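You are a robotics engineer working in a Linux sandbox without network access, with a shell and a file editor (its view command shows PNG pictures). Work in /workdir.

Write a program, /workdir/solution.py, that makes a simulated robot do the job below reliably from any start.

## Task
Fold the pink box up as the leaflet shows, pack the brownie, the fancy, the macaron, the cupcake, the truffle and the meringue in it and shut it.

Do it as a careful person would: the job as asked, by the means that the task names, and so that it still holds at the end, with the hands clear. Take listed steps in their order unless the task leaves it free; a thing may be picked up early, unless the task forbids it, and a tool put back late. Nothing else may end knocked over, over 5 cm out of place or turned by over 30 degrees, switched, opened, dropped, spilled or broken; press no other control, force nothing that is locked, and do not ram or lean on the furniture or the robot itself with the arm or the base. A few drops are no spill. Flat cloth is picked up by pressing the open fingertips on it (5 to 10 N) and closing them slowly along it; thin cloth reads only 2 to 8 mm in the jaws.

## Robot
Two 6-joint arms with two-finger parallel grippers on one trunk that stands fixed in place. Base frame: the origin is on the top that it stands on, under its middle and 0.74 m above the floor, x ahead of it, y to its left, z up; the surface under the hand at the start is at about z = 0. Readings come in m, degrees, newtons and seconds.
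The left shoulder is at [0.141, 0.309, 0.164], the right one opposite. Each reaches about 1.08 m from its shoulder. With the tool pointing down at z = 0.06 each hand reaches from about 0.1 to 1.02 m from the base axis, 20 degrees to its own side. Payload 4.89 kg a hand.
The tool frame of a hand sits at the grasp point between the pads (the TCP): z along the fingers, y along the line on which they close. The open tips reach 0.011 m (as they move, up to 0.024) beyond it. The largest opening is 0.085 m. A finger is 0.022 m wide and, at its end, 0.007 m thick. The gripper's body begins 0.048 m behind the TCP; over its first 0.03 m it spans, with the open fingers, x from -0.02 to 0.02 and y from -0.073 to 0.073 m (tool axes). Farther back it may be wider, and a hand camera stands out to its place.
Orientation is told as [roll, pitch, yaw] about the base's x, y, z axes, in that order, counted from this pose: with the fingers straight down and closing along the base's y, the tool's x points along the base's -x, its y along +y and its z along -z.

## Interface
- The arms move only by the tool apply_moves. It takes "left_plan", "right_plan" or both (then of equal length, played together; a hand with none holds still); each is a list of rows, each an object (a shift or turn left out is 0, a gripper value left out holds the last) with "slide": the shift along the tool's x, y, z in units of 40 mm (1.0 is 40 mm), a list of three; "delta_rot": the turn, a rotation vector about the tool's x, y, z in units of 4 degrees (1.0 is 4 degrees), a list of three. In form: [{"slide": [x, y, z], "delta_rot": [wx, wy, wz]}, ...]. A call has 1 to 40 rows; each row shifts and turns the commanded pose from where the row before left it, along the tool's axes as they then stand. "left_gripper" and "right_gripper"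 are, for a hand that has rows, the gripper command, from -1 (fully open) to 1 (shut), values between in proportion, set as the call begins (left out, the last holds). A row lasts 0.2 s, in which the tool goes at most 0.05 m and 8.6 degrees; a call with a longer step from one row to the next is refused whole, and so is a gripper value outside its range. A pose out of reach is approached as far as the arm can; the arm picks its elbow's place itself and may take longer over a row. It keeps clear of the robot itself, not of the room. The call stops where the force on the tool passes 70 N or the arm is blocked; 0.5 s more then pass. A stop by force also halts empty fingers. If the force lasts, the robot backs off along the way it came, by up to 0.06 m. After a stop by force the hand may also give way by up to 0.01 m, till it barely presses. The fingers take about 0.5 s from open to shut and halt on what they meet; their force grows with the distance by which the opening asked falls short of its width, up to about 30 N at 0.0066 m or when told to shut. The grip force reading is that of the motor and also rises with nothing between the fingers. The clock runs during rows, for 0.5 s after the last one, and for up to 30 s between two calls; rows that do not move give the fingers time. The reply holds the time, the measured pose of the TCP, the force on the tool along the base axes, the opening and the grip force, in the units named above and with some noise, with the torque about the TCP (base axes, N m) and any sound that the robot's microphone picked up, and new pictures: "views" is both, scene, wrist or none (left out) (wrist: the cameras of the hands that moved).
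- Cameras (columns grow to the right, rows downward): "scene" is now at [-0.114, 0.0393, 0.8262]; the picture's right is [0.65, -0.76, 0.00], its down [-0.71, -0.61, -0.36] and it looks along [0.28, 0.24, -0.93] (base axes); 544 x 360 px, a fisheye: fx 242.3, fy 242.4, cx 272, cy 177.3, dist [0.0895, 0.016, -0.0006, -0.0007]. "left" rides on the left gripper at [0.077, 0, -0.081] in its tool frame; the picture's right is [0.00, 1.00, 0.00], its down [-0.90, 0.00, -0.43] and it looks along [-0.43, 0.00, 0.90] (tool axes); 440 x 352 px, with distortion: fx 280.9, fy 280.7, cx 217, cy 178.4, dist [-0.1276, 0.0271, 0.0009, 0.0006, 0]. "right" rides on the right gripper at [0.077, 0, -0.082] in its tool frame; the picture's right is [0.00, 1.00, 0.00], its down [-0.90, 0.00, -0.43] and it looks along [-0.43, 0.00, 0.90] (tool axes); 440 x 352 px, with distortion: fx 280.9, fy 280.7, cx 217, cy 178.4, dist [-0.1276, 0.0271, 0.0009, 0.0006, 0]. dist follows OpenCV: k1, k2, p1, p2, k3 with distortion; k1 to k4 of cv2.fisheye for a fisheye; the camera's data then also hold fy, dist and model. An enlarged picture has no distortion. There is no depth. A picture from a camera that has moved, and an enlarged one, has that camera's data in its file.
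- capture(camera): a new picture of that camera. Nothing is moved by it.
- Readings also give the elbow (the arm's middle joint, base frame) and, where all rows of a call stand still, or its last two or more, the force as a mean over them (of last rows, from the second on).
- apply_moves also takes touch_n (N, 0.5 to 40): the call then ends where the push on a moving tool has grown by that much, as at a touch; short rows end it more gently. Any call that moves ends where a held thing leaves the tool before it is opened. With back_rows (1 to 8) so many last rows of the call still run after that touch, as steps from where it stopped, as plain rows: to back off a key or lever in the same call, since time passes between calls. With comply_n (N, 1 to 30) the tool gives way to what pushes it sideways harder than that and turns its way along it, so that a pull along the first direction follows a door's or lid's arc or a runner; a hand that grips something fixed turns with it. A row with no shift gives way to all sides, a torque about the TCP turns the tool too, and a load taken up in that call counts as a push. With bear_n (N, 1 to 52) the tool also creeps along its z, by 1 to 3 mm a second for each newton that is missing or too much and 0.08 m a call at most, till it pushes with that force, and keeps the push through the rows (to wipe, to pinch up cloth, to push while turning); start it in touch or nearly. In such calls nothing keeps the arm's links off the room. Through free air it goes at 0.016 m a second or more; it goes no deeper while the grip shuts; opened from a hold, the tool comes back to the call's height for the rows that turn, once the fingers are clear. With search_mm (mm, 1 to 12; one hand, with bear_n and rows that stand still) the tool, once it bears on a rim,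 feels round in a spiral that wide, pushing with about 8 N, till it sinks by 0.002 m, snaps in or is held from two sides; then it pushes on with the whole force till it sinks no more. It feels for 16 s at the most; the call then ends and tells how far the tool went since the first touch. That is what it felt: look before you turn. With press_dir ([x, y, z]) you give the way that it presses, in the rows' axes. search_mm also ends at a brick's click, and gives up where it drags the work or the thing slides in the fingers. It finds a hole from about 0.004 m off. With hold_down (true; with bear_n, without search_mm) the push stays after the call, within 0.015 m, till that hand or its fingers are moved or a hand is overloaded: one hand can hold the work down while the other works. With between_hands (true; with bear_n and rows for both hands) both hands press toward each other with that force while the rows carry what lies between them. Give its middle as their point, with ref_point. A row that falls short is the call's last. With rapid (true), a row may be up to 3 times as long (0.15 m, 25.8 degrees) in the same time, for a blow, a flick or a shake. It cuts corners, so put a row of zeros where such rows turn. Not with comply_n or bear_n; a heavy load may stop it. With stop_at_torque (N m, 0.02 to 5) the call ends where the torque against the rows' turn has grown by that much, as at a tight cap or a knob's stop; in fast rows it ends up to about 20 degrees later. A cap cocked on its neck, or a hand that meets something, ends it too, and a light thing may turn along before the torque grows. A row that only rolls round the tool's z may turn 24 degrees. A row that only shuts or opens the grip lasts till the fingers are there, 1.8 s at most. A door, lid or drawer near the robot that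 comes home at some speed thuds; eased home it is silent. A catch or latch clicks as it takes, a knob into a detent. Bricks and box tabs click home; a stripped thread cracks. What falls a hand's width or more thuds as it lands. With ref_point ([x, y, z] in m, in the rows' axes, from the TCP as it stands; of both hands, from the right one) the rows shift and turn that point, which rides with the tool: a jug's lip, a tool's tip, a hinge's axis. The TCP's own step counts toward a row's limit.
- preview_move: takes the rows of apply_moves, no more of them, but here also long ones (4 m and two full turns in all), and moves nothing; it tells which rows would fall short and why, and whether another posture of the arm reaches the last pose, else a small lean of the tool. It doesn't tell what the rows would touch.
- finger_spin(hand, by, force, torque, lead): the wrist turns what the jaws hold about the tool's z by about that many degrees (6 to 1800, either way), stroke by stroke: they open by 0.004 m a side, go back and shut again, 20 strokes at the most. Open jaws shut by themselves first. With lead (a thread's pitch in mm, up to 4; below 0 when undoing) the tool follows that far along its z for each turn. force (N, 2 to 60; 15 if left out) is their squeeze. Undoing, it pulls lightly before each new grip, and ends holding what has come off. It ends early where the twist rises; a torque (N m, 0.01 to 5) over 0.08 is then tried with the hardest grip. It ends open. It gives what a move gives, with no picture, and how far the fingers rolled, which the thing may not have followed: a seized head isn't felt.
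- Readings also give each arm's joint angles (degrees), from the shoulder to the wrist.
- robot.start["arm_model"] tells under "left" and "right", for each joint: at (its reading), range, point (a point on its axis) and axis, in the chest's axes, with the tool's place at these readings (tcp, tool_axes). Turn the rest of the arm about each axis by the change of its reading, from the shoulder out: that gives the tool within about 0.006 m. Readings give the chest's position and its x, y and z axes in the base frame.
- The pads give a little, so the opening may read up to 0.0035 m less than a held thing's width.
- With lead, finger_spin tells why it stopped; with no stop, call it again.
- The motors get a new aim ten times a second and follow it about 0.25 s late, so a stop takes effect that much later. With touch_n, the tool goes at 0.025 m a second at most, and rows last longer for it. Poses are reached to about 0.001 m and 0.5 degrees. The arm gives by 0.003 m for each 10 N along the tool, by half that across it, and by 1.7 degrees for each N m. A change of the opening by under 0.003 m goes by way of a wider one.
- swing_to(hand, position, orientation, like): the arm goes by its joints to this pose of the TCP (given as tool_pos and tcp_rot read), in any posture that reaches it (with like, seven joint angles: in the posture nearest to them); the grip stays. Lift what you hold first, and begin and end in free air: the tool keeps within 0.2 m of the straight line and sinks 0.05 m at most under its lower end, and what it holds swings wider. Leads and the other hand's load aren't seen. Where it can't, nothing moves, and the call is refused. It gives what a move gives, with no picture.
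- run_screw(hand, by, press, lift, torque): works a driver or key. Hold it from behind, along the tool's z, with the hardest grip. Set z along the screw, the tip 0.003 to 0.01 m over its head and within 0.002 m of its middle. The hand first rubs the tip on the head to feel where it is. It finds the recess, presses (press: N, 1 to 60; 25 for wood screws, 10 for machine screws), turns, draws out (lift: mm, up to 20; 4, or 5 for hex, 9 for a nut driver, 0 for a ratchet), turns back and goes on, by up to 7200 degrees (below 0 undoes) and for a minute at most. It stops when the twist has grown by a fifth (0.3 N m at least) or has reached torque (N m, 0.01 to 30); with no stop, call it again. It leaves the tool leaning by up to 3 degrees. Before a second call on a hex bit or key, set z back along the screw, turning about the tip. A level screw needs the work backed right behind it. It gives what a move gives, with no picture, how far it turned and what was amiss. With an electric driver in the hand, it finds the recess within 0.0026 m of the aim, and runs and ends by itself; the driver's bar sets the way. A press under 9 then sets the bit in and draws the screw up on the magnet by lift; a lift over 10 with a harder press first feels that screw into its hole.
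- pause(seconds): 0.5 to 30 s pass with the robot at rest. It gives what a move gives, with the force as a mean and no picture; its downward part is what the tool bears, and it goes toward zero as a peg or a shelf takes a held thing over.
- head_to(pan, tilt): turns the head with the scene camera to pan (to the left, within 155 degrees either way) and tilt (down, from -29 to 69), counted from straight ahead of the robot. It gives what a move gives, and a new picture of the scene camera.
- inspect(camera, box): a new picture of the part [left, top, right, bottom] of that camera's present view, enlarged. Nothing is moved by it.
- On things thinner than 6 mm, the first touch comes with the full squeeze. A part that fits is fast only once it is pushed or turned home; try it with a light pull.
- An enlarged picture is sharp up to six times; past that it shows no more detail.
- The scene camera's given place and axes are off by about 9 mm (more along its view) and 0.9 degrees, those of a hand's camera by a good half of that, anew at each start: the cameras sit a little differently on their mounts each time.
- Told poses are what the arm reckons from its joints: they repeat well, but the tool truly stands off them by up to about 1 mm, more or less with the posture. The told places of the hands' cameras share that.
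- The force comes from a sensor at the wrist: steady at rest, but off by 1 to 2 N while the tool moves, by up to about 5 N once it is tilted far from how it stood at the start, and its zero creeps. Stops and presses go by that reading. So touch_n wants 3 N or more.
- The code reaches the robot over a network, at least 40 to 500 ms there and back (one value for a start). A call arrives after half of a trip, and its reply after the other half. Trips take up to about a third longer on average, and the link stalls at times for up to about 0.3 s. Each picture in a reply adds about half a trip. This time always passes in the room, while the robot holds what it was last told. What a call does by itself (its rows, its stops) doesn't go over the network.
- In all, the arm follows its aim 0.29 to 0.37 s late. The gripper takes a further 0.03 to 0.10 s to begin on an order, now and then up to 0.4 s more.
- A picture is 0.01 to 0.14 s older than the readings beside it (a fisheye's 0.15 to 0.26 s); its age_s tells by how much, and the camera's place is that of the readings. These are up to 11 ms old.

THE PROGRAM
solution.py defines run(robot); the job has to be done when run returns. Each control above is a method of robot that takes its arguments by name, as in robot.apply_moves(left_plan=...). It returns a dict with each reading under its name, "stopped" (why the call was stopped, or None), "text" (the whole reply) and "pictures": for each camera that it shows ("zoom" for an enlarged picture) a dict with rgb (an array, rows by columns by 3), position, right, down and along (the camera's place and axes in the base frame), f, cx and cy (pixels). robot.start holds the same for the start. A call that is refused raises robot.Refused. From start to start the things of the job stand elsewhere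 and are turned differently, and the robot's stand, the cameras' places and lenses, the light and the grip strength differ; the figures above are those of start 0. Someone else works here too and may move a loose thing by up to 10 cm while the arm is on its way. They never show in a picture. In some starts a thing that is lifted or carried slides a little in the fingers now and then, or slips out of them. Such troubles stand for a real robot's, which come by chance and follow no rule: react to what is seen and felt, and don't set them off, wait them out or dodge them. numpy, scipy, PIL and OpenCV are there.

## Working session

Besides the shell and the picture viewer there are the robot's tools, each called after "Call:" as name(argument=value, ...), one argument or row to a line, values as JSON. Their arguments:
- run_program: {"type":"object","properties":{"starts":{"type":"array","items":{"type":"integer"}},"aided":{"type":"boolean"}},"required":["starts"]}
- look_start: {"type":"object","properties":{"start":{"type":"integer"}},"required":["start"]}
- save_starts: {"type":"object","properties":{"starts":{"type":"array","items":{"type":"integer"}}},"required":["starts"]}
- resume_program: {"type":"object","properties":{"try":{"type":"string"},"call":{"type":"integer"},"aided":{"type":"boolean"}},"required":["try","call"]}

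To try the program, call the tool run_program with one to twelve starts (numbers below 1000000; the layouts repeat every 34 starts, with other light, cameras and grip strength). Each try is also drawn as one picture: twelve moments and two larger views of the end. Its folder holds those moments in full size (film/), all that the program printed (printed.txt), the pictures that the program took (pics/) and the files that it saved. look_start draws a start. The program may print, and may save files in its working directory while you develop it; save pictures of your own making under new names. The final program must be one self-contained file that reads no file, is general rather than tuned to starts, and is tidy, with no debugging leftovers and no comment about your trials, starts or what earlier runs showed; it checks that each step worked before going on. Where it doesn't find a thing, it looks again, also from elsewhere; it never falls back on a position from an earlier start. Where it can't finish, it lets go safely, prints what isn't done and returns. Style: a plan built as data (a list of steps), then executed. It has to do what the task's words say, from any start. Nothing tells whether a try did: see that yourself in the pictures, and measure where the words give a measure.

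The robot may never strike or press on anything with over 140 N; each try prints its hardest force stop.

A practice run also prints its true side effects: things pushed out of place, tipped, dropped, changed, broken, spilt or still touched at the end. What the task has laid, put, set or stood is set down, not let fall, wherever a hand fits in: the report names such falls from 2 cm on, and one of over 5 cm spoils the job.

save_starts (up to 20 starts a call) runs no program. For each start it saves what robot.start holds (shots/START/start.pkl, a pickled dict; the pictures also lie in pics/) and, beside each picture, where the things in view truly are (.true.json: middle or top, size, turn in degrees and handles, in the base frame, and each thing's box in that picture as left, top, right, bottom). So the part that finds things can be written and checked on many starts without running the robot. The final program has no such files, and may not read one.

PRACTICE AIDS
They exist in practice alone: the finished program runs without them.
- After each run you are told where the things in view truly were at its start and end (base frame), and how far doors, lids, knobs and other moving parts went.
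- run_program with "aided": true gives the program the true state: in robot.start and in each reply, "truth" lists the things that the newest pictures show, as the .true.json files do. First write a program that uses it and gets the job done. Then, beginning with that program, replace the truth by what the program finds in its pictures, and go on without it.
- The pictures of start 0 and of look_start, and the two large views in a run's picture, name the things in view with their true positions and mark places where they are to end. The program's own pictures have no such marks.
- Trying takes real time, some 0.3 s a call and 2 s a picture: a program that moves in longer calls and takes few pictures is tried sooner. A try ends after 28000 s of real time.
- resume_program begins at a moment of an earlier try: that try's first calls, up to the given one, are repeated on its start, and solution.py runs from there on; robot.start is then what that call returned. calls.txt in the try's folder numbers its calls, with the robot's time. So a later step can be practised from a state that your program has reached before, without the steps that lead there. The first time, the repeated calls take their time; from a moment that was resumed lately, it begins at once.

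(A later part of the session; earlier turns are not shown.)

```bash
cd /workdir && cat src/c_paths.py && cat src/f_plan.py
```

```text
# ---------------------------------------------------------------- fingertip paths, in the box frame


def crease_plane(name, along, axes):
    """A panel's length, and the pose that has the fingertip's near face s beyond its crease, z up."""
    panel = PANELS[name]
    out = np.array([*panel.outward, 0.0])
    length = (np.subtract(panel.outline, panel.crease) @ panel.outward).max()
    origin = np.array([*panel.crease, 0]) + np.abs(np.cross(UP, out)) * along
    origin = origin + out * tip_extent(axes, out) + UP * tip_extent(axes, UP)
    return length, lambda s, z: tip_pose(origin + out * s + UP * z, axes)


def lift_strokes(name, along, axes):
    """Rubs a flat panel's edge up off the table, then goes under it again and takes it to 55 degrees."""
    length, at = crease_plane(name, along, axes)
    r = length - 6
    first = [(at(length + 5, z), pace) for z, pace in ((75, FAST), (12, 32), (3, 4.5), (-1.2, 1.1), (-1.2, 1))]
    first += [(at(r, -1.2), 2.3), (at(r, -1.2), SLOW)]
    first += [(at(r * cos(a), r * sin(a)), SLOW) for a in range(5, 46, 5)]
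    first += [(at(length + 6, 30), SLOW), (at(length + 6, 9), SLOW), (at(length + 6, 1.5), 4)]
    second = [(at(r, 1.5), 4.5)] + [(at(r * cos(a), r * sin(a) - min(a / 3, 6)), SLOW) for a in range(10, 56, 9)]
    return [first, second]


def fold_strokes(name, along, bend):
    """Lifts a flat panel and bends it over so far that it springs back to about upright."""
    axes = hand_axes(0)
    length, at = crease_plane(name, along, axes)
    first, second = lift_strokes(name, along, axes)
    for a, r in np.linspace((72, 0.68 * length), (bend, 0.85 * length), 8):
        second.append((at(r * cos(a) + CARD / 2 * sin(a), r * sin(a) + CARD / 2 * (1 - cos(a))), SLOW))
    return [first, second, [(at(-25, 0.8 * length), 16), (at(-5, length + 25), 24)]]


def ear_grasp(name, yaw, angle):
    """The pose that pinches an ear from above, with the ear turned in by an angle."""
    panel = PANELS[name]
    side, end = np.sign(panel.crease[0]), panel.outward[1]
    angles = {panel.parent: 90}
    upright = panel_poses(angles)[name]
    pinch = tip_pose(carry(upright, (side * 139, end * 125, 0)), hand_axes(yaw))
    return panel_poses({**angles, name: angle})[name] @ np.linalg.inv(upright) @ pinch


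def front_strokes():
    """Lifts the inner wall's edge, then stands it and the front wall up as one."""
    def at(s, z, lean):
        return hook_pose("front wall", 0, s, z, lean, 180)

    first, second = lift_strokes("inner wall", 0, hand_axes(270))
    arc = [(at(100 * cos(a), 100 * sin(a) - min(a / 6, 12), np.interp(a, (60, 108), (0, 20))), SLOW)
           for a in range(6, 109, 6)]
    return [first, second[:1] + arc, [(at(10, 100, 12), 20), (at(50, 125, 4), FAST)]]


ROLL_WIDTH = 32


def roll_strokes(crest):
    """One open finger rolls the inner wall over while the other one backs the front wall."""
    def at(s, z, lean):
        to_middle = ROLL_WIDTH / 2 * np.array([0, -cos(lean), sin(lean)])
        return tip_pose((0, PANELS["front wall"].crease[1] + s, z) + to_middle, hand_axes(0, lean, 90), ROLL_WIDTH)

    over = [(at(s, min(z, crest), 28), 14) for s, z in ((85, 45), (50, 66), (25, 76), (8, 72), (4, 60))]
    down = [(at(s, min(z, crest), lean), 7) for s, z, lean in
            ((4, 50, 28), (1, 44, 28), (1, 40, 20), (1, 34, 10), (1, 26, 0), (1, 12, 0))]
    return [[(at(125, 110, 28), FAST), (at(130, 32, 28), 32)] + over, down]


def wall_grasp(along, z, yaw=0, lean=0):
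    """Shut fingertips at the rolled front wall."""
    return tip_pose((along, 77, z), hand_axes(yaw, lean, 90))


def hook_pose(name, along, s, z, lean, yaw=0):
    """The shut fingertips' leading corner s beyond a crease and z up, the wrist leaning outward."""
    panel = PANELS[name]
    out = np.array([*panel.outward, 0.0])
    toward = atan2(out[1], out[0])
    corner = np.array([*panel.crease, 0]) + np.abs(np.cross(UP, out)) * along + out * s + UP * z
    return tip_pose(corner + FINGERTIPS[0] * (out * cos(lean) - UP * sin(lean)), hand_axes(toward + yaw, lean, toward))


def hook_strokes(name, along, bend):
    """Goes under a panel that stands out over the table's edge and bends it over."""
    def at(s, z, lean=16):
        return hook_pose(name, along, s, z, lean)

    over = [(at(34 * cos(a) + CARD / 2 * sin(a), 34 * sin(a) + CARD / 2 * (1 - cos(a)),
                np.interp(a, (40, 130), (16, 0))), SLOW) for a in np.linspace(0, bend, 12)]
    return [[(at(54, 75), FAST), (at(54, 12), 32), (at(54, -24), 6)], [(at(37, -24), 6)] + over,
            [(at(-25, 36, 0), 16), (at(-5, 75, 0), 24)]]


def lid_strokes():
    """Swings the lid up from below, then over and down, a little short while the flap goes in."""
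    def at(s, z, lean=22):
        return hook_pose("back wall", 0, s, z, lean)

    def on_lid(angle, short=0):
        return at(128 * cos(angle) + short, 53.6 + 128 * sin(angle), np.interp(angle, (110, 150), (22, 0)))

    up = [(at(218, 75), FAST), (at(218, -25), 25), (at(193, -25), 9)]
    up += [(at(r * cos(a), r * sin(a)), 28) for a, r in np.linspace((0, 190), (90, 181), 10)] + [(on_lid(104), 20)]
    over = [(on_lid(a), 20) for a in range(110, 151, 10)]
    down = [(on_lid(a, short), 9) for a, short in ((158, 5), (163, 6), (168, 5), (174, 2), (179, 0), (181, 0))]
    return [up, over, down]


# ---------------------------------------------------------------- the plan

Step = namedtuple("Step", "goal skill settings")
ATTEMPTS = 4


def spots(xs, ys):
    return [(x, y) for x in xs for y in ys]


def build_plan():
    """Stations are places (x, y, yaw) of the box, between the robot's feet, where a fold has room."""
    first, second, third, fourth, fifth = (80, -195, 0), (97, -184, 7), (68, -197, 17), (106, -204, -30), (108, -182, -35)
    packing = (135, -190, -90)

    def panel(name, station, hand, style, along, bend, least, xs, ys):
        return Step(f"fold the {name}", Job.fold_panel, dict(
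            name=name, station=station, hand=hand, style=style, along=along, bend=bend, least=least, spots=spots(xs, ys)))

    def ear(name, station, hand, yaw):
        return Step(f"fold the {name}", Job.fold_ear, dict(name=name, station=station, hand=hand, yaw=yaw))

    def sweet(name, column, row):
        return Step(f"pack the {name}", Job.pack, dict(name=name, station=packing, column=column, row=row))

    return [
        Step("find the things", Job.survey, {}),
        Step("make room for folding", Job.make_room, dict(stations=[first, second, third, fourth, fifth])),
        Step("lay the blank ready", Job.calibrate, dict(station=first)),
        panel("left side", first, "left", fold_strokes, 0, 168, 84, (-70, -50), (0,)),
        panel("right side", second, "right", fold_strokes, 20, 168, 84, (60, 40), (10,)),
        ear("left front ear", second, "left", 270),
        ear("right front ear", third, "right", 90),
        ear("left back ear", third, "left", 270),
        ear("right back ear", fourth, "left", 270),
        Step("raise and lock the front wall", Job.fold_front, dict(station=fifth, spots=spots((-20, 0, 20), (-55,)))),
        panel("left lid wing", (108, -197, -116), "right", hook_strokes, -26, 160, 85, (-20, 0, 20), (-160,)),
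        panel("right lid wing", (106, -150, -62), "right", hook_strokes, -26, 161, 85, (20, 60), (-160, -190)),
        panel("lid flap", (146, -198, -98), "right", hook_strokes, 0, 171, 92, (0, 20, 40), (-165, -185)),
        sweet("brownie", -1, -38),
        sweet("fancy", 1, -38),
        sweet("macaron", -1, 32),
        sweet("cupcake", 1, 32),
        sweet("truffle", 0, -45),
        sweet("meringue", 0, 22),
        Step("shut the lid", Job.shut_lid, dict(station=(106, -195, -90))),
        Step("take the hands away", Job.withdraw, {}),
    ]


def carry_out(job, step):
    """Tries a step, with a fresh look after each failure. Tells whether it has worked."""
    for job.attempt in range(ATTEMPTS):
        try:
            if job.attempt:
                job.recover()
            step.skill(job, **step.settings)
            return True
        except (Trouble, job.robot.Refused) as trouble:
            print(f"Could not {step.goal}: {trouble}.")
    return False


def run(robot):
    job, plan = Job(robot), build_plan()
    while plan and carry_out(job, plan[0]):
        plan.pop(0)
    if not plan:
        return print("The box is folded, packed and shut.")
    try:
        job.let_go()
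    except (Trouble, robot.Refused) as trouble:
        print(f"Could not lift the hands clear: {trouble}.")
    print("Not done:", "; ".join(step.goal for step in plan))
```

```bash
cd /workdir && cat src/e_job.py
```

```text
# ---------------------------------------------------------------- the skills

HOLD_TURNS = [(yaw, lean, toward) for lean in (0, 15, 30, 45) for toward in (range(0, 360, 30) if lean else [0])
              for yaw in (range(0, 360, 45) if lean < 40 else (toward, toward + 180))]
CREEP_TIME = 4.5  # a crease that is kept bent this long springs back less
SPRING_BACK = 66
GRASP_HEIGHT = 2.5  # of the fingertips over what a sweet stands on
Grip = namedtuple("Grip", "yaw lean width")


def rest(pose, rows):
    return [(pose, SLOW)] * rows


def spread_out(strokes, count=6):
    """A few poses of the strokes that lie far apart."""
    poses = np.array([pose for stroke in strokes for pose, _ in stroke])
    wrists = poses[:, :3] @ (60, 0, -150, 1)
    picks = [0]
    while len(picks) < count:
        picks.append(norm(wrists[:, None] - wrists[picks]).min(1).argmax())
    return poses[picks]


class Job:
    """The skills that the plan's steps name. Each raises Trouble unless it sees that it has worked."""

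    def __init__(self, robot):
        self.robot = robot
        self.arms = Arms(robot)
        self.eyes = Eyes(robot, self.arms)
        self.attempt = 0
        self.held = None

    # -- moving about the box

    def box(self):
        return on_table(*self.eyes.place)

    def placed(self, stroke):
        return [(self.box() @ pose, pace) for pose, pace in stroke]

    def stroke(self, hand, stroke, width=None):
        return self.arms.move({hand: self.placed(stroke)}, None if width is None else {hand: width})

    def hover(self, goals, widths):
        """Takes hands to poses over the box and parks any other; the box must still be there."""
        expected = self.eyes.place
        self.arms.travel({**PARKED, **{h: self.box() @ pose for h, pose in goals.items()}}, widths)
        self.eyes.see_box()
        if norm((self.eyes.place - expected) * (1, 1, 3)) > 20:
            raise Trouble("the box has been moved")

    def check_angle(self, name, least):
        self.eyes.see_box(name)
        if self.eyes.angles[name] < least:
            raise Trouble(f"the {name} stands at {self.eyes.angles[name]:.0f} degrees")

    def bring(self, station):
        """Moves the box to where the arms have room for the next fold."""
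        flat = self.eyes.angles.get("left side", 0) < 70
        too_near = max(6 - self.arms.to_furniture(box_edges(station, self.eyes.angles)).min(), 0)
        station = np.subtract(station, (too_near, 0.0, 0.0))
        for _ in range(5):
            if norm((self.eyes.place - station) * (1, 1, 3)) < (14 if flat else 8):
                return
            place = self.eyes.place
            stops = [station, np.append(station[:2], place[2]), np.append(place[:2], station[2])]
            stop = max(stops, key=lambda stop: min(self.room_to_drag([place, stop, station]), 0) // 5)
            (self.slide if flat else self.tow)(stop)
        raise Trouble("the box does not follow the hand")

    def swept(self, stops):
        """The edges of the box all along its way through these places."""
        return np.concatenate([box_edges(place, self.eyes.angles)
                               for a, b in zip(stops, stops[1:]) for place in np.linspace(a, b, 7)])

    def room_to_drag(self, stops):
        edges = self.swept(stops)
        standing = edges[edges[..., 2].max(1) > 10]
        return capsule_gaps(FEET, FEET_RADII, standing, 0).min(initial=self.arms.to_furniture(edges).min())

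    def best_drag(self, grips, station):
        """The hand, pose and opening, out of these, with most room on the way to the station."""
        line = np.array([on_table(*p) for p in np.linspace(self.eyes.place, station, 8)])

        def merit(choice):
            hand, pose, width = choice
            poses = np.concatenate([line @ pose, raised(line[[-1, 0]] @ pose, 65)])
            joints = arm_joints(hand, poses)
            wraps = np.abs(np.diff(joints[:8], axis=0)).max() > 90
            far = np.abs(joints[0] - arm_joints(hand, self.arms.aim[hand])).max()
            return min(self.arms.room_alone(hand, poses, width).min(), 40) - width / 8 - far / 50 - 99 * wraps

        return max(((hand, *grip) for hand in HANDS for grip in grips), key=merit)

    def drag_line(self, pose, station):
        return [(on_table(*p) @ pose, 15) for p in np.linspace(self.eyes.place, station, 5)]

    def slide(self, station):
        """Drags the flat blank by pressing two fingertips on it."""
        spots = [((128, y), yaw, 26) for y in (106, -107) for yaw in range(0, 360, 45)]
        spots += [((127, 0), yaw, 80) for yaw in (0, 180)]
        if self.eyes.angles.get("left side", 0) > 5:
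            spots = [((0, 105), yaw, 80) for yaw in (90, 270)]
        grips = [(tip_pose((*spot, CARD - 3.8), hand_axes(yaw), width), width) for spot, yaw, width in spots]
        hand, pose, width = self.best_drag(grips, station)
        self.hover({hand: raised(pose, 70)}, {hand: width})
        self.stroke(hand, [(raised(pose, 12), 30), (pose, 6)])
        line = self.drag_line(pose, station)
        self.arms.move({hand: line + [line[-1], (raised(line[-1][0], 70), 25)]})
        self.eyes.place = station
        self.eyes.see_box(reach=45)

    def tow(self, station):
        """Drags the box by a wall that stands."""
        if "inner wall" in self.eyes.fixed:
            grips = [(wall_grasp(0, 30, yaw), 40) for yaw in (0, 180)]
        else:
            grips = [(tip_pose((101, 0, 30), hand_axes(yaw)), 46) for yaw in (90, 270)]
        hand, pose, width = self.best_drag(grips, station)
        self.hover({hand: raised(pose, 55)}, {hand: width})
        self.tow_by(hand, pose, station)
        self.stroke(hand, rest(pose, 2) + [(raised(pose, 55), 28)], width)

    def tow_by(self, hand, pose, station):
        self.stroke(hand, [(raised(pose, 35), 25), (pose, 20)])
        self.arms.move({hand: rest(self.arms.aim[hand], 3) + self.drag_line(pose, station)}, {hand: 0})
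        if self.arms.opening(hand) < 0.7:
            raise Trouble("the wall is not between the fingers")
        self.eyes.place = np.array(station, float)

    def hold_choices(self, worker, strokes, spots, shapes):
        """Poses in which the other hand can press on the spots, with the room and the cost of each."""
        arms, helper = self.arms, OTHER[worker]
        turns = [hand_axes(*t) for t in HOLD_TURNS]
        holds = np.array([tip_pose((*spot, CARD + tip_extent(axes, UP)), axes) for spot in spots for axes in turns])
        edges = np.concatenate([box_edges(self.eyes.place, {**self.eyes.angles, **s}) for s in shapes])
        edges = edges[edges[..., 2].max(1) > 10]
        joints = arm_joints(helper, self.box() @ holds)
        room, body = arms.room(helper, joints, 0)
        room = np.minimum(room, 2.5 * capsule_gaps(body[:, 8:], RADII[8:], edges, 0).min((1, 2)))
        holds, joints, body, room = (a[room > 0] for a in (holds, joints, body, room))
        if not len(holds):
            raise Trouble("no room to hold the box")

        def gap_to_worker(body, poses):
            working = arm_shape(worker, arm_joints(worker, self.box() @ poses), 0)[1]
            return capsule_gaps(body[:, None, :14], RADII[:14], working[:, :14], RADII[:14]).min((1, 2, 3))

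        room = np.minimum(room, gap_to_worker(body, spread_out(strokes)))
        for height in (30, 65):
            gaps, body = arms.room(helper, arm_joints(helper, raised(self.box() @ holds, height)), 0)
            ends = np.array([strokes[0][0][0], strokes[-1][-1][0]])
            room = np.minimum.reduce([room, gaps, gap_to_worker(body, ends)])
        far = np.abs(joints - arm_joints(helper, arms.aim[helper])).max(1)
        return holds, room, 9 * (1 + holds[:, 2, 2]) + far / 50

    def hold_for(self, worker, strokes, spots, shapes):
        """Takes the worker to the start of its strokes and presses the box down with the other hand."""
        helper = OTHER[worker]
        holds, room, cost = self.hold_choices(worker, strokes, spots, shapes)
        for enough in (30, 40, 50, 60):
            best = (np.minimum(room, enough + 10 * self.attempt) - cost).argmax()
            hold = holds[best]
            cost = cost + 99 * (norm(holds[:, :3, 2] - hold[:3, 2]) < 0.01)
            self.hover({worker: strokes[0][0][0], helper: raised(hold, 65)}, {worker: 0, helper: 0})
            down = [(raised(hold, 8), 30), (raised(hold, -9), 9)]
            work = strokes[0][:1] * 2 + sum(strokes, [])
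            if self.arms.allowed({helper: self.placed(down), worker: self.placed(work)}):
                self.stroke(helper, down)
                if self.arms.force(helper)[2] < 8:
                    raise Trouble("the hand does not bear on the box")
                return
        raise Trouble("no room for both hands")

    def lift_off(self, hand, height=74):
        self.arms.move({hand: [(raised(self.arms.aim[hand], height), 38)]})

    # -- folding

    def survey(self):
        if not self.attempt:
            self.arms.move({h: [(raised(p, max(370 - p[2, 3], 0)), FAST)] for h, p in self.arms.aim.items()})
        self.arms.travel(ASIDE, {"left": 0, "right": 0})
        self.eyes.survey(self.attempt)

    def calibrate(self, station):
        """Looks at the flat blank from all round, to learn how the cameras really sit."""
        self.bring(station)
        views = []
        for hand in HANDS:
            for yaw, height in ((0, 170), (90, 75), (180, 170), (270, 75))[::1 if hand == "right" else -1]:
                poses = self.box() @ np.array([tip_pose((x, y, height), hand_axes(yaw))
                                               for x, y in ((90, 110), (70, 80), (110, 80), (60, 40))])
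                room = self.arms.room_alone(hand, poses, 0)
                if room.max() > 20:
                    self.arms.travel({**PARKED, hand: poses[np.minimum(room, 35).argmax()]}, {hand: 0})
                    views.append(self.eyes.view(hand))
        self.arms.travel(PARKED)
        self.eyes.calibrate(views)

    def fold_panel(self, name, station, hand, style, along, bend, spots, least):
        self.bring(station)
        strokes = style(name, along, min(bend + 3 * self.attempt, 172))
        self.hold_for(hand, strokes, spots, [{name: 45}, {name: 90}])
        self.eyes.unsure.add(name)
        self.stroke(hand, strokes[0])
        self.stroke(hand, strokes[1])
        self.robot.pause(seconds=CREEP_TIME - 0.5)
        self.stroke(hand, strokes[2])
        self.lift_off(OTHER[hand])
        self.check_angle(name, least)

    def fold_ear(self, name, station, hand, yaw):
        """Pinches an ear from above and twists it in, farther by as much as the box turns along."""
        self.bring(station)
        start = max(self.eyes.angles[name], -15)
        self.hover({hand: raised(ear_grasp(name, yaw, start), 40)}, {hand: 64 if start < 30 else 36})
        box, heading = self.box(), self.eyes.place[2]
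        way = np.sign(PANELS[name].crease[0]) * PANELS[name].outward[1]

        def twist(a, b):
            return [(box @ ear_grasp(name, yaw, angle), 20) for angle in np.linspace(a, b, int(abs(b - a) / 8.3) + 2)]

        self.arms.move({hand: twist(start, start)[:1]})
        self.eyes.unsure.add(name)
        bend = 92 + SPRING_BACK
        self.arms.move({hand: twist(start, start) + twist(start, bend)}, {hand: 0})
        self.eyes.angles[name] = bend
        for wait in (3, 1.5, 1, 1):
            self.robot.pause(seconds=wait)
            self.eyes.see_box(pivot=PANELS[name].crease)
            missing = 91 + SPRING_BACK + way * (self.eyes.place[2] - heading) - bend
            more = {hand: twist(bend, bend + np.clip(missing + 1, 0, 15))}
            if missing < 1.5 or not self.arms.allowed(more):
                break
            self.arms.move(more)
            bend += min(missing + 1, 15)
        self.arms.move({hand: twist(bend, bend - SPRING_BACK)})
        self.arms.move({hand: rest(self.arms.aim[hand], 1) + [(raised(self.arms.aim[hand], 50), 25)]}, {hand: 22})
        self.eyes.angles[name] = 90
        self.check_angle(name, 85)

    def fold_front(self, station, spots):
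        """Raises the front wall, rolls the inner wall over the ears and presses its tabs home."""
        self.bring(station)
        lift, roll = front_strokes(), roll_strokes(46 if self.eyes.angles.get("wall top", 0) > 30 else 76)
        self.hold_for("left", lift + roll[:1], spots, [{"front wall": 90, "wall top": 22, "inner wall": 32}])
        self.eyes.unsure.add("front wall")
        self.stroke("left", lift[0])
        self.stroke("left", lift[1] + lift[2])
        self.eyes.angles.setdefault("inner wall", 13)
        self.check_angle("front wall", 30)
        self.stroke("left", roll[0], ROLL_WIDTH)
        self.lift_off("right", 25)
        self.arms.edges = box_edges(self.eyes.place, {**self.eyes.angles, "front wall": 90, "inner wall": 50})
        self.arms.travel({"right": PARKED["right"]})
        self.eyes.angles.update({"wall top": 50, "inner wall": 40})
        self.stroke("left", roll[1])
        self.press_tabs()
        self.eyes.fix({name: 90 for name in ("front wall", "wall top", "inner wall", "left side", "right side",
                                             "left front ear", "right front ear")})
        self.eyes.see_box()

    def press_tabs(self):
        """Pinches the double wall, rocks it till the tabs stand over their slots, and presses on its top."""
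        told, low = "", wall_grasp(0, 11)
        for lean in (6, 9, 12):
            told += self.stroke("left", rest(low, 5) + [(wall_grasp(0, 11, lean=lean), 5)] * 7 + rest(low, 3), 0)
            if self.arms.opening("left") > 10:
                continue
            told += self.stroke("left", rest(low, 2) + [(wall_grasp(0, 66), 28)], 16)
            for z in (51, 49.5, 48, 46.5, 45):
                if told.count("click") < 2:
                    told += self.stroke("left", [(wall_grasp(0, z), 3)], 0)
            self.stroke("left", [(wall_grasp(0, 80), 20)])
            if told.count("click") >= 2:
                return
            self.stroke("left", rest(wall_grasp(0, 80), 2) + [(low, 20)], ROLL_WIDTH)
        raise Trouble("the tabs did not click home")

    def shut_lid(self, station):
        up, over, down = lid_strokes()
        grasp = wall_grasp(0, 30, 180)
        self.hover({"left": raised(grasp, 55)}, {"left": 40, "right": 0})
        self.tow_by("left", grasp, station)
        self.arms.edges = box_edges(self.eyes.place, self.eyes.angles)
        self.arms.travel({"right": self.box() @ up[0][0]})
        self.stroke("right", up)
        self.stroke("left", rest(grasp, 2) + [(raised(grasp, 35), 20), (frame((-170, 20, 70)) @ grasp, FAST)], 24)
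        self.stroke("right", over)
        for point in down:
            self.stroke("right", [point])
        self.lift_off("right")
        self.robot.pause(seconds=3)

    # -- the sweets

    def grasp_pose(self, grip, spot, yaw, floor=0):
        axes = hand_axes(yaw, grip.lean, yaw)
        depth = (15 - GRASP_HEIGHT - tip_extent(axes, UP)) / cos(grip.lean)
        return tip_pose(np.array([spot[0], spot[1], floor + 15]) + axes[:, 2] * depth, axes, grip.width)

    def room_to_reach(self, poses, width):
        both = self.arms.room_alone("left", np.concatenate([poses, raised(poses, 70)]), width)
        return both.reshape(2, -1).min(0)

    def way_to(self, poses):
        return np.abs(arm_joints("left", poses) - arm_joints("left", self.arms.aim["left"])).max(1)

    def best_grip(self, name):
        if name not in self.eyes.sweets:
            self.search(name)
        sweet, (*spot, yaw) = SWEETS[name], self.eyes.sweets[name]
        others = np.array([[(*p[:2], 0), (*p[:2], 12)] for n, p in self.eyes.sweets.items() if n != name])
        grips = [Grip(yaw + a, lean, sweet.length if a % 180 else sweet.width)
                 for a in range(0, 360, 90 if sweet.cornered else 15)
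                 for lean in (0, 12, -12, 20, -20, 30, -30, 40, -40, 50)]
        poses = np.array([self.grasp_pose(g, spot, g.yaw) for g in grips])
        hand = arm_shape("left", arm_joints("left", poses), 60)[1][:, 8:]
        beside = np.minimum(capsule_gaps(hand, RADII[8:], others.reshape(-1, 2, 3), 28).min((1, 2), initial=99),
                            capsule_gaps(hand, RADII[8:], self.arms.edges, 0).min((1, 2)))
        room = np.minimum(self.room_to_reach(poses, 60), 25 + 2 * beside)
        cost = [abs(g.lean) / 4 + (g.width - sweet.width) / 3 + 5 * (abs(g.lean) > 20) for g in grips]
        return grips[np.argmax(np.minimum(room, 32 + 8 * self.attempt) - cost - self.way_to(poses) / 90)]

    def squeeze(self, width):
        """Shuts the left hand lightly. A finger that bounces off ends the call, which is then repeated."""
        still = {"left": rest(self.arms.aim["left"], 1)}
        for _ in range(3):
            self.arms.move(still, {"left": width + 4.5})
            with suppress(Trouble):
                return self.arms.move(still, {"left": width})
        raise Trouble("the fingers do not settle on the sweet")

    def pick(self, name):
        """Takes a sweet off the table, with a grip too light to dent it."""
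        arms = self.arms
        for _ in range(3):
            grip = self.best_grip(name)
            expected = self.eyes.sweets[name]
            above = raised(self.grasp_pose(grip, expected, grip.yaw), 70)
            arms.travel({**PARKED, "left": above}, {"left": grip.width + 16})
            found = self.eyes.see_sweet(name)
            if found is not None and norm(found[:2] - expected[:2]) < 20:
                break
        else:
            raise Trouble(f"the {name} does not stay where it was seen")
        pose = self.grasp_pose(grip, found, grip.yaw + (found[2] - expected[2] + 45) % 90 - 45)
        arms.move({"left": [(raised(pose, 42), 30), (pose, 14)]})
        for tighter in (0, 0.5, 1, 1.5, 2):
            self.squeeze(grip.width - SWEETS[name].squeeze - tighter)
            with suppress(Trouble):
                arms.move({"left": [(raised(pose, 12), 6)]})
            if self.eyes.holds(name, np.linalg.inv(pose) @ on_table(*found)):
                self.held = name, pose, np.linalg.inv(pose) @ on_table(*found)
                del self.eyes.sweets[name]
                arms.move({"left": [(raised(pose, 58), 25)]})
                return grip
            arms.move({"left": rest(arms.aim["left"], 1) + [(pose, 8)]}, {"left": grip.width + 8})
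        raise Trouble(f"the {name} does not come up with the fingers")

    def put(self, pose):
        """Sets the held sweet down and lets go of it."""
        arms, (name, _, in_hand) = self.arms, self.held
        arms.move({"left": [(raised(pose, 50), 25), (raised(pose, 12), 20), (pose, 5)]})
        self.held = None
        arms.move({"left": rest(pose, 3) + [(raised(pose, 30), 15), (raised(pose, 75), 25)]},
                  {"left": arms.opening("left") + SWEETS[name].squeeze + 4})
        down = pose @ in_hand
        self.eyes.sweets[name] = np.array([*down[:2, 3], atan2(down[1, 0], down[0, 0])])
        if self.eyes.see_sweet(name) is None:
            raise Trouble(f"the {name} is not where it was set down")

    def set_aside(self, name, zone):
        """Moves a sweet to the nearest free spot outside the zone where the hand can stand upright."""
        grip = self.pick(name)
        spots = np.array([(x, y) for x in range(120, 420, 20) for y in range(40, 320, 20)])
        others = np.array([p[:2] for p in self.eyes.sweets.values()]).reshape(-1, 2)
        poses = np.array([self.grasp_pose(grip, spot, grip.yaw, 0.5) for spot in spots])
        upright = np.array([tip_pose((*spot, GRASP_HEIGHT), hand_axes(-45)) for spot in spots])
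        room = np.minimum.reduce([norm(spots[:, None] - others).min(1, initial=999) - 60,
                                  norm(spots[:, None] - zone).min(1) - 50,
                                  self.room_to_reach(poses, 60), self.room_to_reach(upright, 60)])
        pose = poses[(np.minimum(room, 40) - norm(spots - self.held[1][:2, 3]) / 50).argmax()]
        self.arms.travel({"left": raised(pose, 58)})
        self.put(pose)

    def ground(self, stops):
        """Points of the table that the box passes over on its way through these places."""
        edges = self.swept(stops)
        return np.linspace(edges[:, 0, :2], edges[:, 1, :2], 6).reshape(-1, 2)

    def make_room(self, stations):
        """Clears the ground that the box and the fingers round it will cover."""
        zone = self.ground([self.eyes.place, *stations])
        for name in SWEETS:
            if name in self.eyes.sweets and norm(zone - self.eyes.sweets[name][:2]).min() < 58:
                self.set_aside(name, zone)

    def search(self, name):
        """Looks for a sweet from above the table, then from closer by with a hand's camera."""
        self.arms.travel(ASIDE)
        self.eyes.find_sweets("scene")
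        for spot in ((330, 400), (330, 200), (330, 40), (150, 120), (170, -100)):
            if name not in self.eyes.sweets:
                self.arms.travel({"left": frame((*spot, 330), hand_axes(-60))})
                self.eyes.find_sweets("left")
        if name not in self.eyes.sweets:
            raise Trouble(f"the {name} is nowhere to be seen")

    def pack(self, name, station, column, row):
        self.bring(station)
        if abs(self.best_grip(name).lean) > 20:
            self.set_aside(name, self.ground([self.eyes.place] * 2))
        grip = self.pick(name)
        spot = (column * (68 - grip.width / 2), row)
        poses = np.array([self.grasp_pose(grip, spot, yaw + 90 * column, CARD + 0.5) for yaw in (0, 180)])
        outward = dot(poses[:, :2, 2], np.sign(spot)) < -0.3
        room = self.room_to_reach(self.box() @ poses, grip.width)
        pose = poses[(np.minimum(room, 32) - 15 * outward - self.way_to(self.box() @ poses) / 90).argmax()]
        self.hover({"left": raised(pose, 75)}, None)
        self.put(self.box() @ pose)
        if norm(self.eyes.sweets[name][:2] - carry(self.box(), (*spot, 0))[:2]) > 15:
            raise Trouble(f"the {name} is not in its place")

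    # -- when something has gone wrong

    def let_go(self):
        """Sets down what is held, opens the fingers and lifts the hands clear."""
        arms = self.arms
        if self.held and self.eyes.holds(self.held[0], self.held[2]):
            self.lift_off("left", max(100 - arms.aim["left"][2, 3], 1))
            arms.travel({"left": raised(self.held[1], 58)})
            self.put(self.held[1])
        self.held = None
        for hand in sorted(HANDS, key=lambda h: -arms.aim[h][2, 3]):
            if arms.aim[hand][2, 3] < 95:
                gap = arms.opening(hand)
                arms.move({hand: rest(arms.aim[hand], 1)}, {hand: gap + 12 if 0.7 < gap < 25 else gap + 4})
                self.lift_off(hand, 105 - arms.aim[hand][2, 3])

    def recover(self):
        self.let_go()
        self.arms.travel(ASIDE)
        self.eyes.find_box()
        self.eyes.find_sweets("scene")

    def withdraw(self):
        self.arms.travel(PARKED)
```

```bash
cd /workdir && cat dev.py aid.py res.py e7.py e8.py looks.py ed.py pr.sh
```

```text
# ---- dev helpers (truth printing)
np.set_printoptions(precision=1,suppress=True,linewidth=200)
class Spy:
    def __init__(s,robot,quiet=False):
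        s.r=robot; s.start=robot.start; s.Refused=robot.Refused; s.T={}; s.seen=[]; s.quiet=quiet; s.last={}
        if 'left_tool_pos' not in s.start: s.start=robot.pause(seconds=.5)
        s.note(s.start)
    def note(s,r):
        if r.get('truth'): s.seen=[t['name'] for t in r['truth']]
        for t in r.get('truth') or []: s.T[t['name']]=t
        return r
    def place(s):
        x=s.T['pink box']; return np.array([x['centre'][0]*1000,x['centre'][1]*1000,x['yaw']%360-180])
    def angles(s): return {k[9:]:t['now'] for k,t in s.T.items() if 'now' in t and k.startswith('pink box')}
    def moved(s,k):
        v=s.T[k]['now']
        if abs(v-s.last.get(k,0))>0.9: s.last[k]=v; return True
    def state(s):
        if 'pink box' not in s.T: return ''
        ab=lambda k:''.join(w[0] for w in k[9:].split())
        return ('' if 'pink box' in s.seen else '?')+f"B{s.place()} t{s.T['pink box']['tilt']} "+' '.join(f"{ab(k)}={s.T[k]['now']:.0f}" for k in s.seen if 'now' in s.T[k] and s.moved(k))
    def show(s,r,k):
        if s.quiet and not r['stopped']: return
        ex=[l for l in r['text'].split('\n') if not l.startswith(('left_','right_','chest','head','time_s','right joints','left joints','pictures'))]
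        if ex: print('  !!',[e[:150] for e in ex])
        o=''.join(f" {h[0].upper()}{len(k[h+'_plan']) if h+'_plan' in k else ''} o{r[h+'_opening']*1000:.1f} g{r[h+'_grasp_force']:.1f} F{[round(f) for f in r[h+'_wrist_force']]}" for h in ('left','right') if h+'_plan' in k)
        print(' '.join((f"{r['time_s']:.0f}"+o.replace(', ',',')+' '+s.state()).split()))
    def apply_moves(s,**k):
        r=s.note(s.r.apply_moves(**k)); s.show(r,k); return r
    def pause(s,**k):
        r=s.note(s.r.pause(**k)); s.show(r,k); return r
    def preview_move(s,**k):
        r=s.r.preview_move(**k)
        if 'short' in r['text']: print('  preview:',r['text'][:230].replace('\n',' '))
        return r
    def __getattr__(s,n):
        f=getattr(s.r,n); return lambda **k:s.note(f(**k))

# ---- dev: truth-based eyes that record pictures
import pickle,time
class TruthEyes:
    def __init__(s,robot,arms):
        s.r=robot; s.arms=arms; s.angles={}; s.sweets={}; s.unsure=set(); s.fixed=set(); s.packed=set(); s.n=0
    def shot(s,cam,box=None):
        r=s.r.inspect(camera='scene',box=box) if box else s.r.capture(camera=cam); p=dict(list(r['pictures'].values())[0])
        p['rgb']=cv2.imencode('.png',p['rgb'])[1]; p['cam']=cam; p['poses']={h:s.arms.pose(h) for h in HANDS}; p['widths']={h:s.arms.opening(h) for h in HANDS}; return p
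    def record(s,tag,pics,**k):
        s.n+=1; pickle.dump(dict(tag=tag,pics=pics,truth=dict(s.r.T),place=s.r.place(),angles=s.r.angles(),guess=getattr(s,'place',None),**k),open(f'look{s.n:03d}.pkl','wb'))
    def zoom(s,lo,hi):
        c=s.cam; P=np.array([(x,y,0) for x in (lo[0],hi[0]) for y in (lo[1],hi[1])])/1000-c['position']; P=P@np.array([c['right'],c['down'],c['along']]).T
        uv=cv2.fisheye.projectPoints(P[None],np.zeros(3),np.zeros(3),np.array([[c['f'],0,c['cx']],[0,c['f'],c['cy']],[0,0,1.]]),np.array(c['dist'],float))[0][0]
        return s.shot('scene',[int(v) for v in np.clip([*uv.min(0),*uv.max(0)],0,[543,359]*2)])
    def sync(s):
        s.place=s.r.place(); s.angles.update(s.r.angles())
        for side in ('left','right'):
            for e in (' front ear',' back ear'):
                if s.angles.get(side+' side',0)>70 and abs(s.angles.get(side+e,0))<1: s.angles[side+e]=-41
        s.arms.edges=box_edges(s.place,s.angles)
    def survey(s,attempt):
        s.cam=s.r.head_to(pan=0,tilt=68)['pictures']['scene']
        s.record('survey',[s.shot('scene'),s.zoom((-250,-560),(350,60)),s.zoom((-100,-130),(620,540)),s.zoom((200,-620),(760,200))]); s.sync(); s.arms.leaflet=leaflet_of(s.r.T['leaflet']); s.arms.wall=wall_of(s.r.T['leaflet']); s.find_sweets(None)
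    def true(s,n): t=s.r.T[n]; return np.array([t['centre'][0]*1000,t['centre'][1]*1000,t['yaw']])
    def find_sweets(s,cam):
        if cam: s.record('sweets',[s.zoom((-100,-130),(620,540)) if cam=='scene' else s.shot(cam)])
        s.sweets.update({n:s.true(n) for n in [*SWEETS,'plug'] if n in s.r.T and n not in s.packed})
    def view(s,h): return s.shot(h)
    def calibrate(s,views): s.record('calib',views+[s.zoom((-250,-500),(330,60))]); s.sync()
    def see_box(s,name=None,reach=0,pivot=None):
        s.record('box',[s.zoom((-250,-500),(330,60))]+[s.shot(h) for h in HANDS if s.arms.aim[h][2,3]<250],name=name); s.sync(); name and print(' see',name,s.r.state())
        if name=='front wall' and 'pink box front wall' not in s.r.seen: s.angles[name]=42
    find_box=see_box
    def fix(s,a): s.angles.update(a); s.fixed|=set(a)
    def see_sweet(s,n):
        s.record('sweet',[s.shot('left')],name=n); s.sweets[n]=s.true(n); print(' sweet',n,carry(np.linalg.inv(on_table(*s.r.place())),np.array(s.r.T[n]['centre'])*1000),s.r.T[n]['tilt']); return s.sweets[n]
    def holds(s,n,in_hand):
        s.record('held',[s.shot('left')],name=n,in_hand=in_hand); return s.r.T[n]['foot_top_z'][0]>.006
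def leaflet_of(t):
    th=t['yaw']+90; return (t['centre'][0]*1000-96.5*cos(th),t['centre'][1]*1000-96.5*sin(th),th)
LAY={(391,-153):(0,575),(429,-220):(1,636),(414,-340):(2,647),(443,-281):(3,610),(441,-117):(4,625),(482,-302):(5,658),(435,-222):(6,606),(430,-188):(7,604),(446,-240):(8,632),(405,-222):(9,592),(421,-300):(10,645),(466,-183):(11,630),(383,-267):(12,583),(471,-105):(13,612),(467,-15):(14,644),(479,-192):(15,600),(490,-153):(16,616),(410,-248):(17,622),(446,-232):(18,635),(426,-245):(19,578),(463,-289):(21,578),(457,-342):(22,638),(477,-302):(23,634)}
def layout(t): return LAY[min(LAY,key=lambda k:abs(k[0]-1000*t['centre'][0])+abs(k[1]-1000*t['centre'][1]))]
def wall_of(t): return (layout(t)[1]+8,0,0)
Eyes=TruthEyes
_run,_co=run,carry_out
def carry_out(job,step):
    print('#',step.goal,round(job.arms.reply['time_s'])); job.robot.quiet=not step.goal.startswith(LOUD); return _co(job,step)
def run(robot): _run(Spy(robot,True))
LOUD=('shut','raise')
# ---- dev: resume helper
def resumed(robot,leaflet=(300,-250,0),wall=590):
    R=Spy(robot); job=Job(R); E=job.eyes; E.cam=R.capture(camera='scene')['pictures']['scene']
    for h in HANDS: R.capture(camera=h)
    job.arms.leaflet=leaflet; job.arms.wall=(wall,0,0); E.sync(); return job,R,job.arms,E
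def fine(R,names):
    R.state=lambda: f'B{R.place()} t{R.T["pink box"]["tilt"]} '+' '.join(f"{R.T['pink box '+n]['now']:.1f}" if 'pink box '+n in R.seen else '?' for n in names)
# experiments: table sliding, meringue
def slide_trials(job):
    job.bring((104,-184,7)); R=job.robot; A=job.arms; hand='right'; R.show=lambda *a:None
    length,at=crease_plane('right side',20,hand_axes(0))
    job.hover({hand:at(length+12,75)},{hand:0}); job.stroke(hand,[(at(length+12,8),32),(at(length+12,2),3)]); print('x',A.pose(hand)[:3,3])
    for s,z in [(12,1),(12,.3),(12,-.4),(12,-1.2)]+[(s,-1.2) for s in (11,10,9,8,6,4,2)]:
        try: job.stroke(hand,[(at(length+s,z),3)])
        except Trouble as t: print('STOP')
        print(s,z,A.force(hand).round(),(A.pose(hand)-A.aim[hand])[:3,3],end='; ')
    for depth,width,lean,pace in ((-1.2,0,0,4.5),(-1.2,0,0,1.5),(-1.2,3,0,4.5),(-.3,0,0,4.5),(-1.2,0,3,4.5),(-1.2,0,-2,4.5)):
        o=[]
        for i in range(4):
            P=lambda s,z: hook_pose('right side',20+5*i,length+s,z+(22*sin(-lean) if lean<0 else 0),lean,180)
            try:
                A.move({hand:[(raised(A.aim[hand],6),8)]+job.placed([(P(12,6),12),(P(12,depth),4)])},{hand:width}); f=A.force(hand)[2]
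                A.move({hand:job.placed([(P(2,depth),pace)])},touch_n=25); o.append(f"{f:.0f}>{'SNAG' if A.reply['stopped'] else A.force(hand)[[0,2]].round()}")
            except Trouble as t: o.append('STOP'+str(t)[36:39])
        print('\n',depth,width,lean,pace,*o,end='')
def grip_trials(job,name):
    R=job.robot; A=job.arms; grip=job.best_grip(name); hand=grip.hand; R.show=lambda *a:None
    pose=raised(job.grasp_pose(grip,job.eyes.true(name),grip.yaw),-4); print('rel yaw',(grip.yaw-job.eyes.true(name)[2])%45,grip.lean)
    A.travel({**ASIDE,hand:raised(pose,70)},{hand:grip.width+10}); A.move({hand:[(raised(pose,40),30),(pose,14)]})
    for w in [43.5,*np.arange(40.4,35.5,-.4)]:
        o=''
        try: A.move({hand:rest(pose,1)},{hand:w})
        except Trouble as t: o='!'
        if 'heard' in A.reply['text']: o+=A.reply['text'].split('heard')[1][:12]
        print(f'{w:.1f}:{A.opening(hand):.1f}/{A.reply[hand+"_grasp_force"]}{o}',end=' ')
    A.move({hand:rest(pose,2)+[(raised(pose,70),20)]},{hand:55}); job.eyes.see_sweet(name,hand)
def experiment(job):
    n=layout(job.robot.T['leaflet'])[0]; print('full grip',job.arms.reply['left_grasp_force'])
    slide_trials(job) if n==17 else grip_trials(job,'meringue')
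    job.robot.inspect(camera='scene',box=[250,0,290,20])
ATTEMPTS=1
def build_plan(): return [Step("find the things", Job.survey, {}),Step('exp',experiment,{})]
def run(robot):
    job,R,A,E=resumed(robot)
    if E.angles.get('lid flap',0)>50 or E.angles.get('lid',0)>50:
        fine(R,('back wall','lid','lid flap','left lid wing')); p=A.aim['right']
        for d in (2,4,6,8,10):
            A.move({'right':[(raised(p,-d),3)]})
            if A.force('right')[2]>14: break
        E.see_box(); R.pause(seconds=5)
        for d in (-3,0,4,10,25): A.move({'right':[(raised(p,d),4)]})
        R.pause(seconds=2); E.see_box()
    else:
        R.capture(camera='left'); fine(R,('front wall','wall top','inner wall')); low=wall_grasp(0,11)
        job.stroke("left", rest(low, 5),0); job.stroke('left',[(wall_grasp(0, 11, lean=6), 5)]*5); job.stroke('left',rest(low, 3))
        job.stroke('left',rest(low,1),10)
        for lean in (3,6,9,12,15,8,0): job.stroke('left',[(wall_grasp(0, 11, lean=lean), 5)]*2)
        job.stroke('left',rest(low,1),0); job.stroke('left',rest(low,1),20)
import pickle,glob,cv2,numpy as np
def look(run,n):
    d=pickle.load(open(glob.glob(f'/workdir/runs/{run}/look{n:03d}.pkl')[0],'rb'))
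    for p in d['pics']: p['rgb']=cv2.imdecode(p['rgb'],1)
    return d
def looks(run): return [look(run,int(f[-7:-4])) for f in sorted(glob.glob(f'/workdir/runs/{run}/look*.pkl'))]
def mont(ims,cols,out='/workdir/tmp/m.png',w=None):
    if w: ims=[cv2.resize(i,None,fx=w/i.shape[1],fy=w/i.shape[1],interpolation=cv2.INTER_AREA) for i in ims]
    H=max(i.shape[0] for i in ims);W=max(i.shape[1] for i in ims); M=np.zeros(((len(ims)+cols-1)//cols*H,cols*W,3),np.uint8)
    for k,i in enumerate(ims): M[k//cols*H:k//cols*H+i.shape[0],k%cols*W:k%cols*W+i.shape[1]]=i if i.ndim==3 else i[...,None]
    cv2.imwrite(out,M[...,::-1])
def sub(path,*pairs):
    s=open('/workdir/'+path).read()
    for a,b in zip(pairs[::2],pairs[1::2]):
        if isinstance(a,tuple):
            i=s.index(a[0]); j=s.index(a[1],i) if a[1] else len(s); s=s[:i]+b+s[j:]
        else:
            assert s.count(a)>=1,('missing',a); s=s.replace(a,b)
    open('/workdir/'+path,'w').write(s)
#!/bin/bash
# compact print of a run's output
grep -vE "^  !! \['(stops so far|hardest press)[^']*'(, 'stops so far[^']*')?\]$" runs/$1*/printed.txt | sed -E 's/ t0//; s/\. +/ /g; s/\.\]/]/; s/\[ +/[/' | cut -c1-${2:-190}
```

```bash
cd /workdir && ls runs | tail -20 && ls runs/050*/ runs/050*/film runs/050*/pics && cat runs/050*/printed.txt | cut -c1-200 && ls tmp | head -80
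```

```text
044_start3
045_start3
046_start0
046_start12
046_start17
046_start3
047_start12
047_start17
047_start3
047_start8
048_start1
048_start12
048_start17
048_start8
048_start9
049_start12
049_start17
049_start3
050_start12
051_start17
runs/050_start12/:
calls.txt
film
film.png
look001.pkl
look002.pkl
pics
printed.txt
solution.py

runs/050_start12/film:
00_0s.png
01_29s.png
02_70s.png
03_100s.png
04_132s.png
05_168s.png
06_226s.png
07_285s.png
08_359s.png
09_447s.png
10_586s.png
11_693s.png

runs/050_start12/pics:
486_scene.json
486_scene.png
487_left.json
487_left.png
488_right.json
488_right.png
493_zoom.json
493_zoom.png
494_left.json
494_left.png
495_right.json
495_right.png
503_zoom.json
503_zoom.png
504_left.json
504_left.png
505_right.json
505_right.png
673 R1 o0.0 g23.6 F[0,0,2] B[ 112. -195. -90.] t0 90.5 92.2 100.1 92.8
674 R1 o0.0 g23.8 F[-1,-1,6] B[ 112. -195. -90.] t0 90.5 92.2 100.1 92.8
675 R1 o0.0 g24.4 F[-2,-3,13] B[ 112. -195. -90.] t0 90.5 92.2 100.3 92.8
676 R1 o0.0 g23.0 F[-3,-4,16] B[ 112. -195. -90.] t0 90.6 92.2 100.5 92.8
683 B[ 112. -195. -90.] t0 90.5 92.2 ? 92.7
684 R2 o0.0 g24.2 F[0,0,4] B[ 112. -195. -90.] t0 90.4 92.3 ? 92.7
685 R1 o0.0 g23.9 F[0,0,1] B[ 112. -195. -90.] t0 90.3 91.4 ? 92.7
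686 R1 o0.0 g24.1 F[0,0,1] B[ 112. -195. -90.] t0 90.0 89.4 ? 92.7
687 R2 o0.0 g23.6 F[0,0,0] B[ 112. -195. -90.] t0 89.4 87.4 ? 92.7
689 R4 o0.0 g24.4 F[0,0,0] B[ 112. -195. -90.] t0 87.2 82.6 ? 92.7
692 B[ 112. -195. -90.] t0 87.2 82.6 ? 92.7
a.txt
b.txt
c1.py
c2.py
chk.py
dry.py
edge.py
fake.py
fitp.py
g.py
h1.py
h2.py
h3.py
h4.py
m.png
map_fw.pkl
map_lbe.pkl
map_lf.pkl
map_lfe.pkl
map_llw.pkl
map_ls.pkl
map_rbe.pkl
map_rfe.pkl
map_rlw.pkl
map_rs.pkl
maps.py
o1.py
o2.py
o3.py
o4.py
one.py
pr.py
s1.py
s2.py
s3.py
s4.py
sa.py
sa0.pkl
sa1.pkl
sc.py
sc0.log
sc0.pkl
sc1.log
sc1.pkl
se.py
se2.py
sp.py
sw.py
sw2.py
sw3.py
sw_l.pkl
sw_r.pkl
t1.py
t2.py
truth.pkl
```

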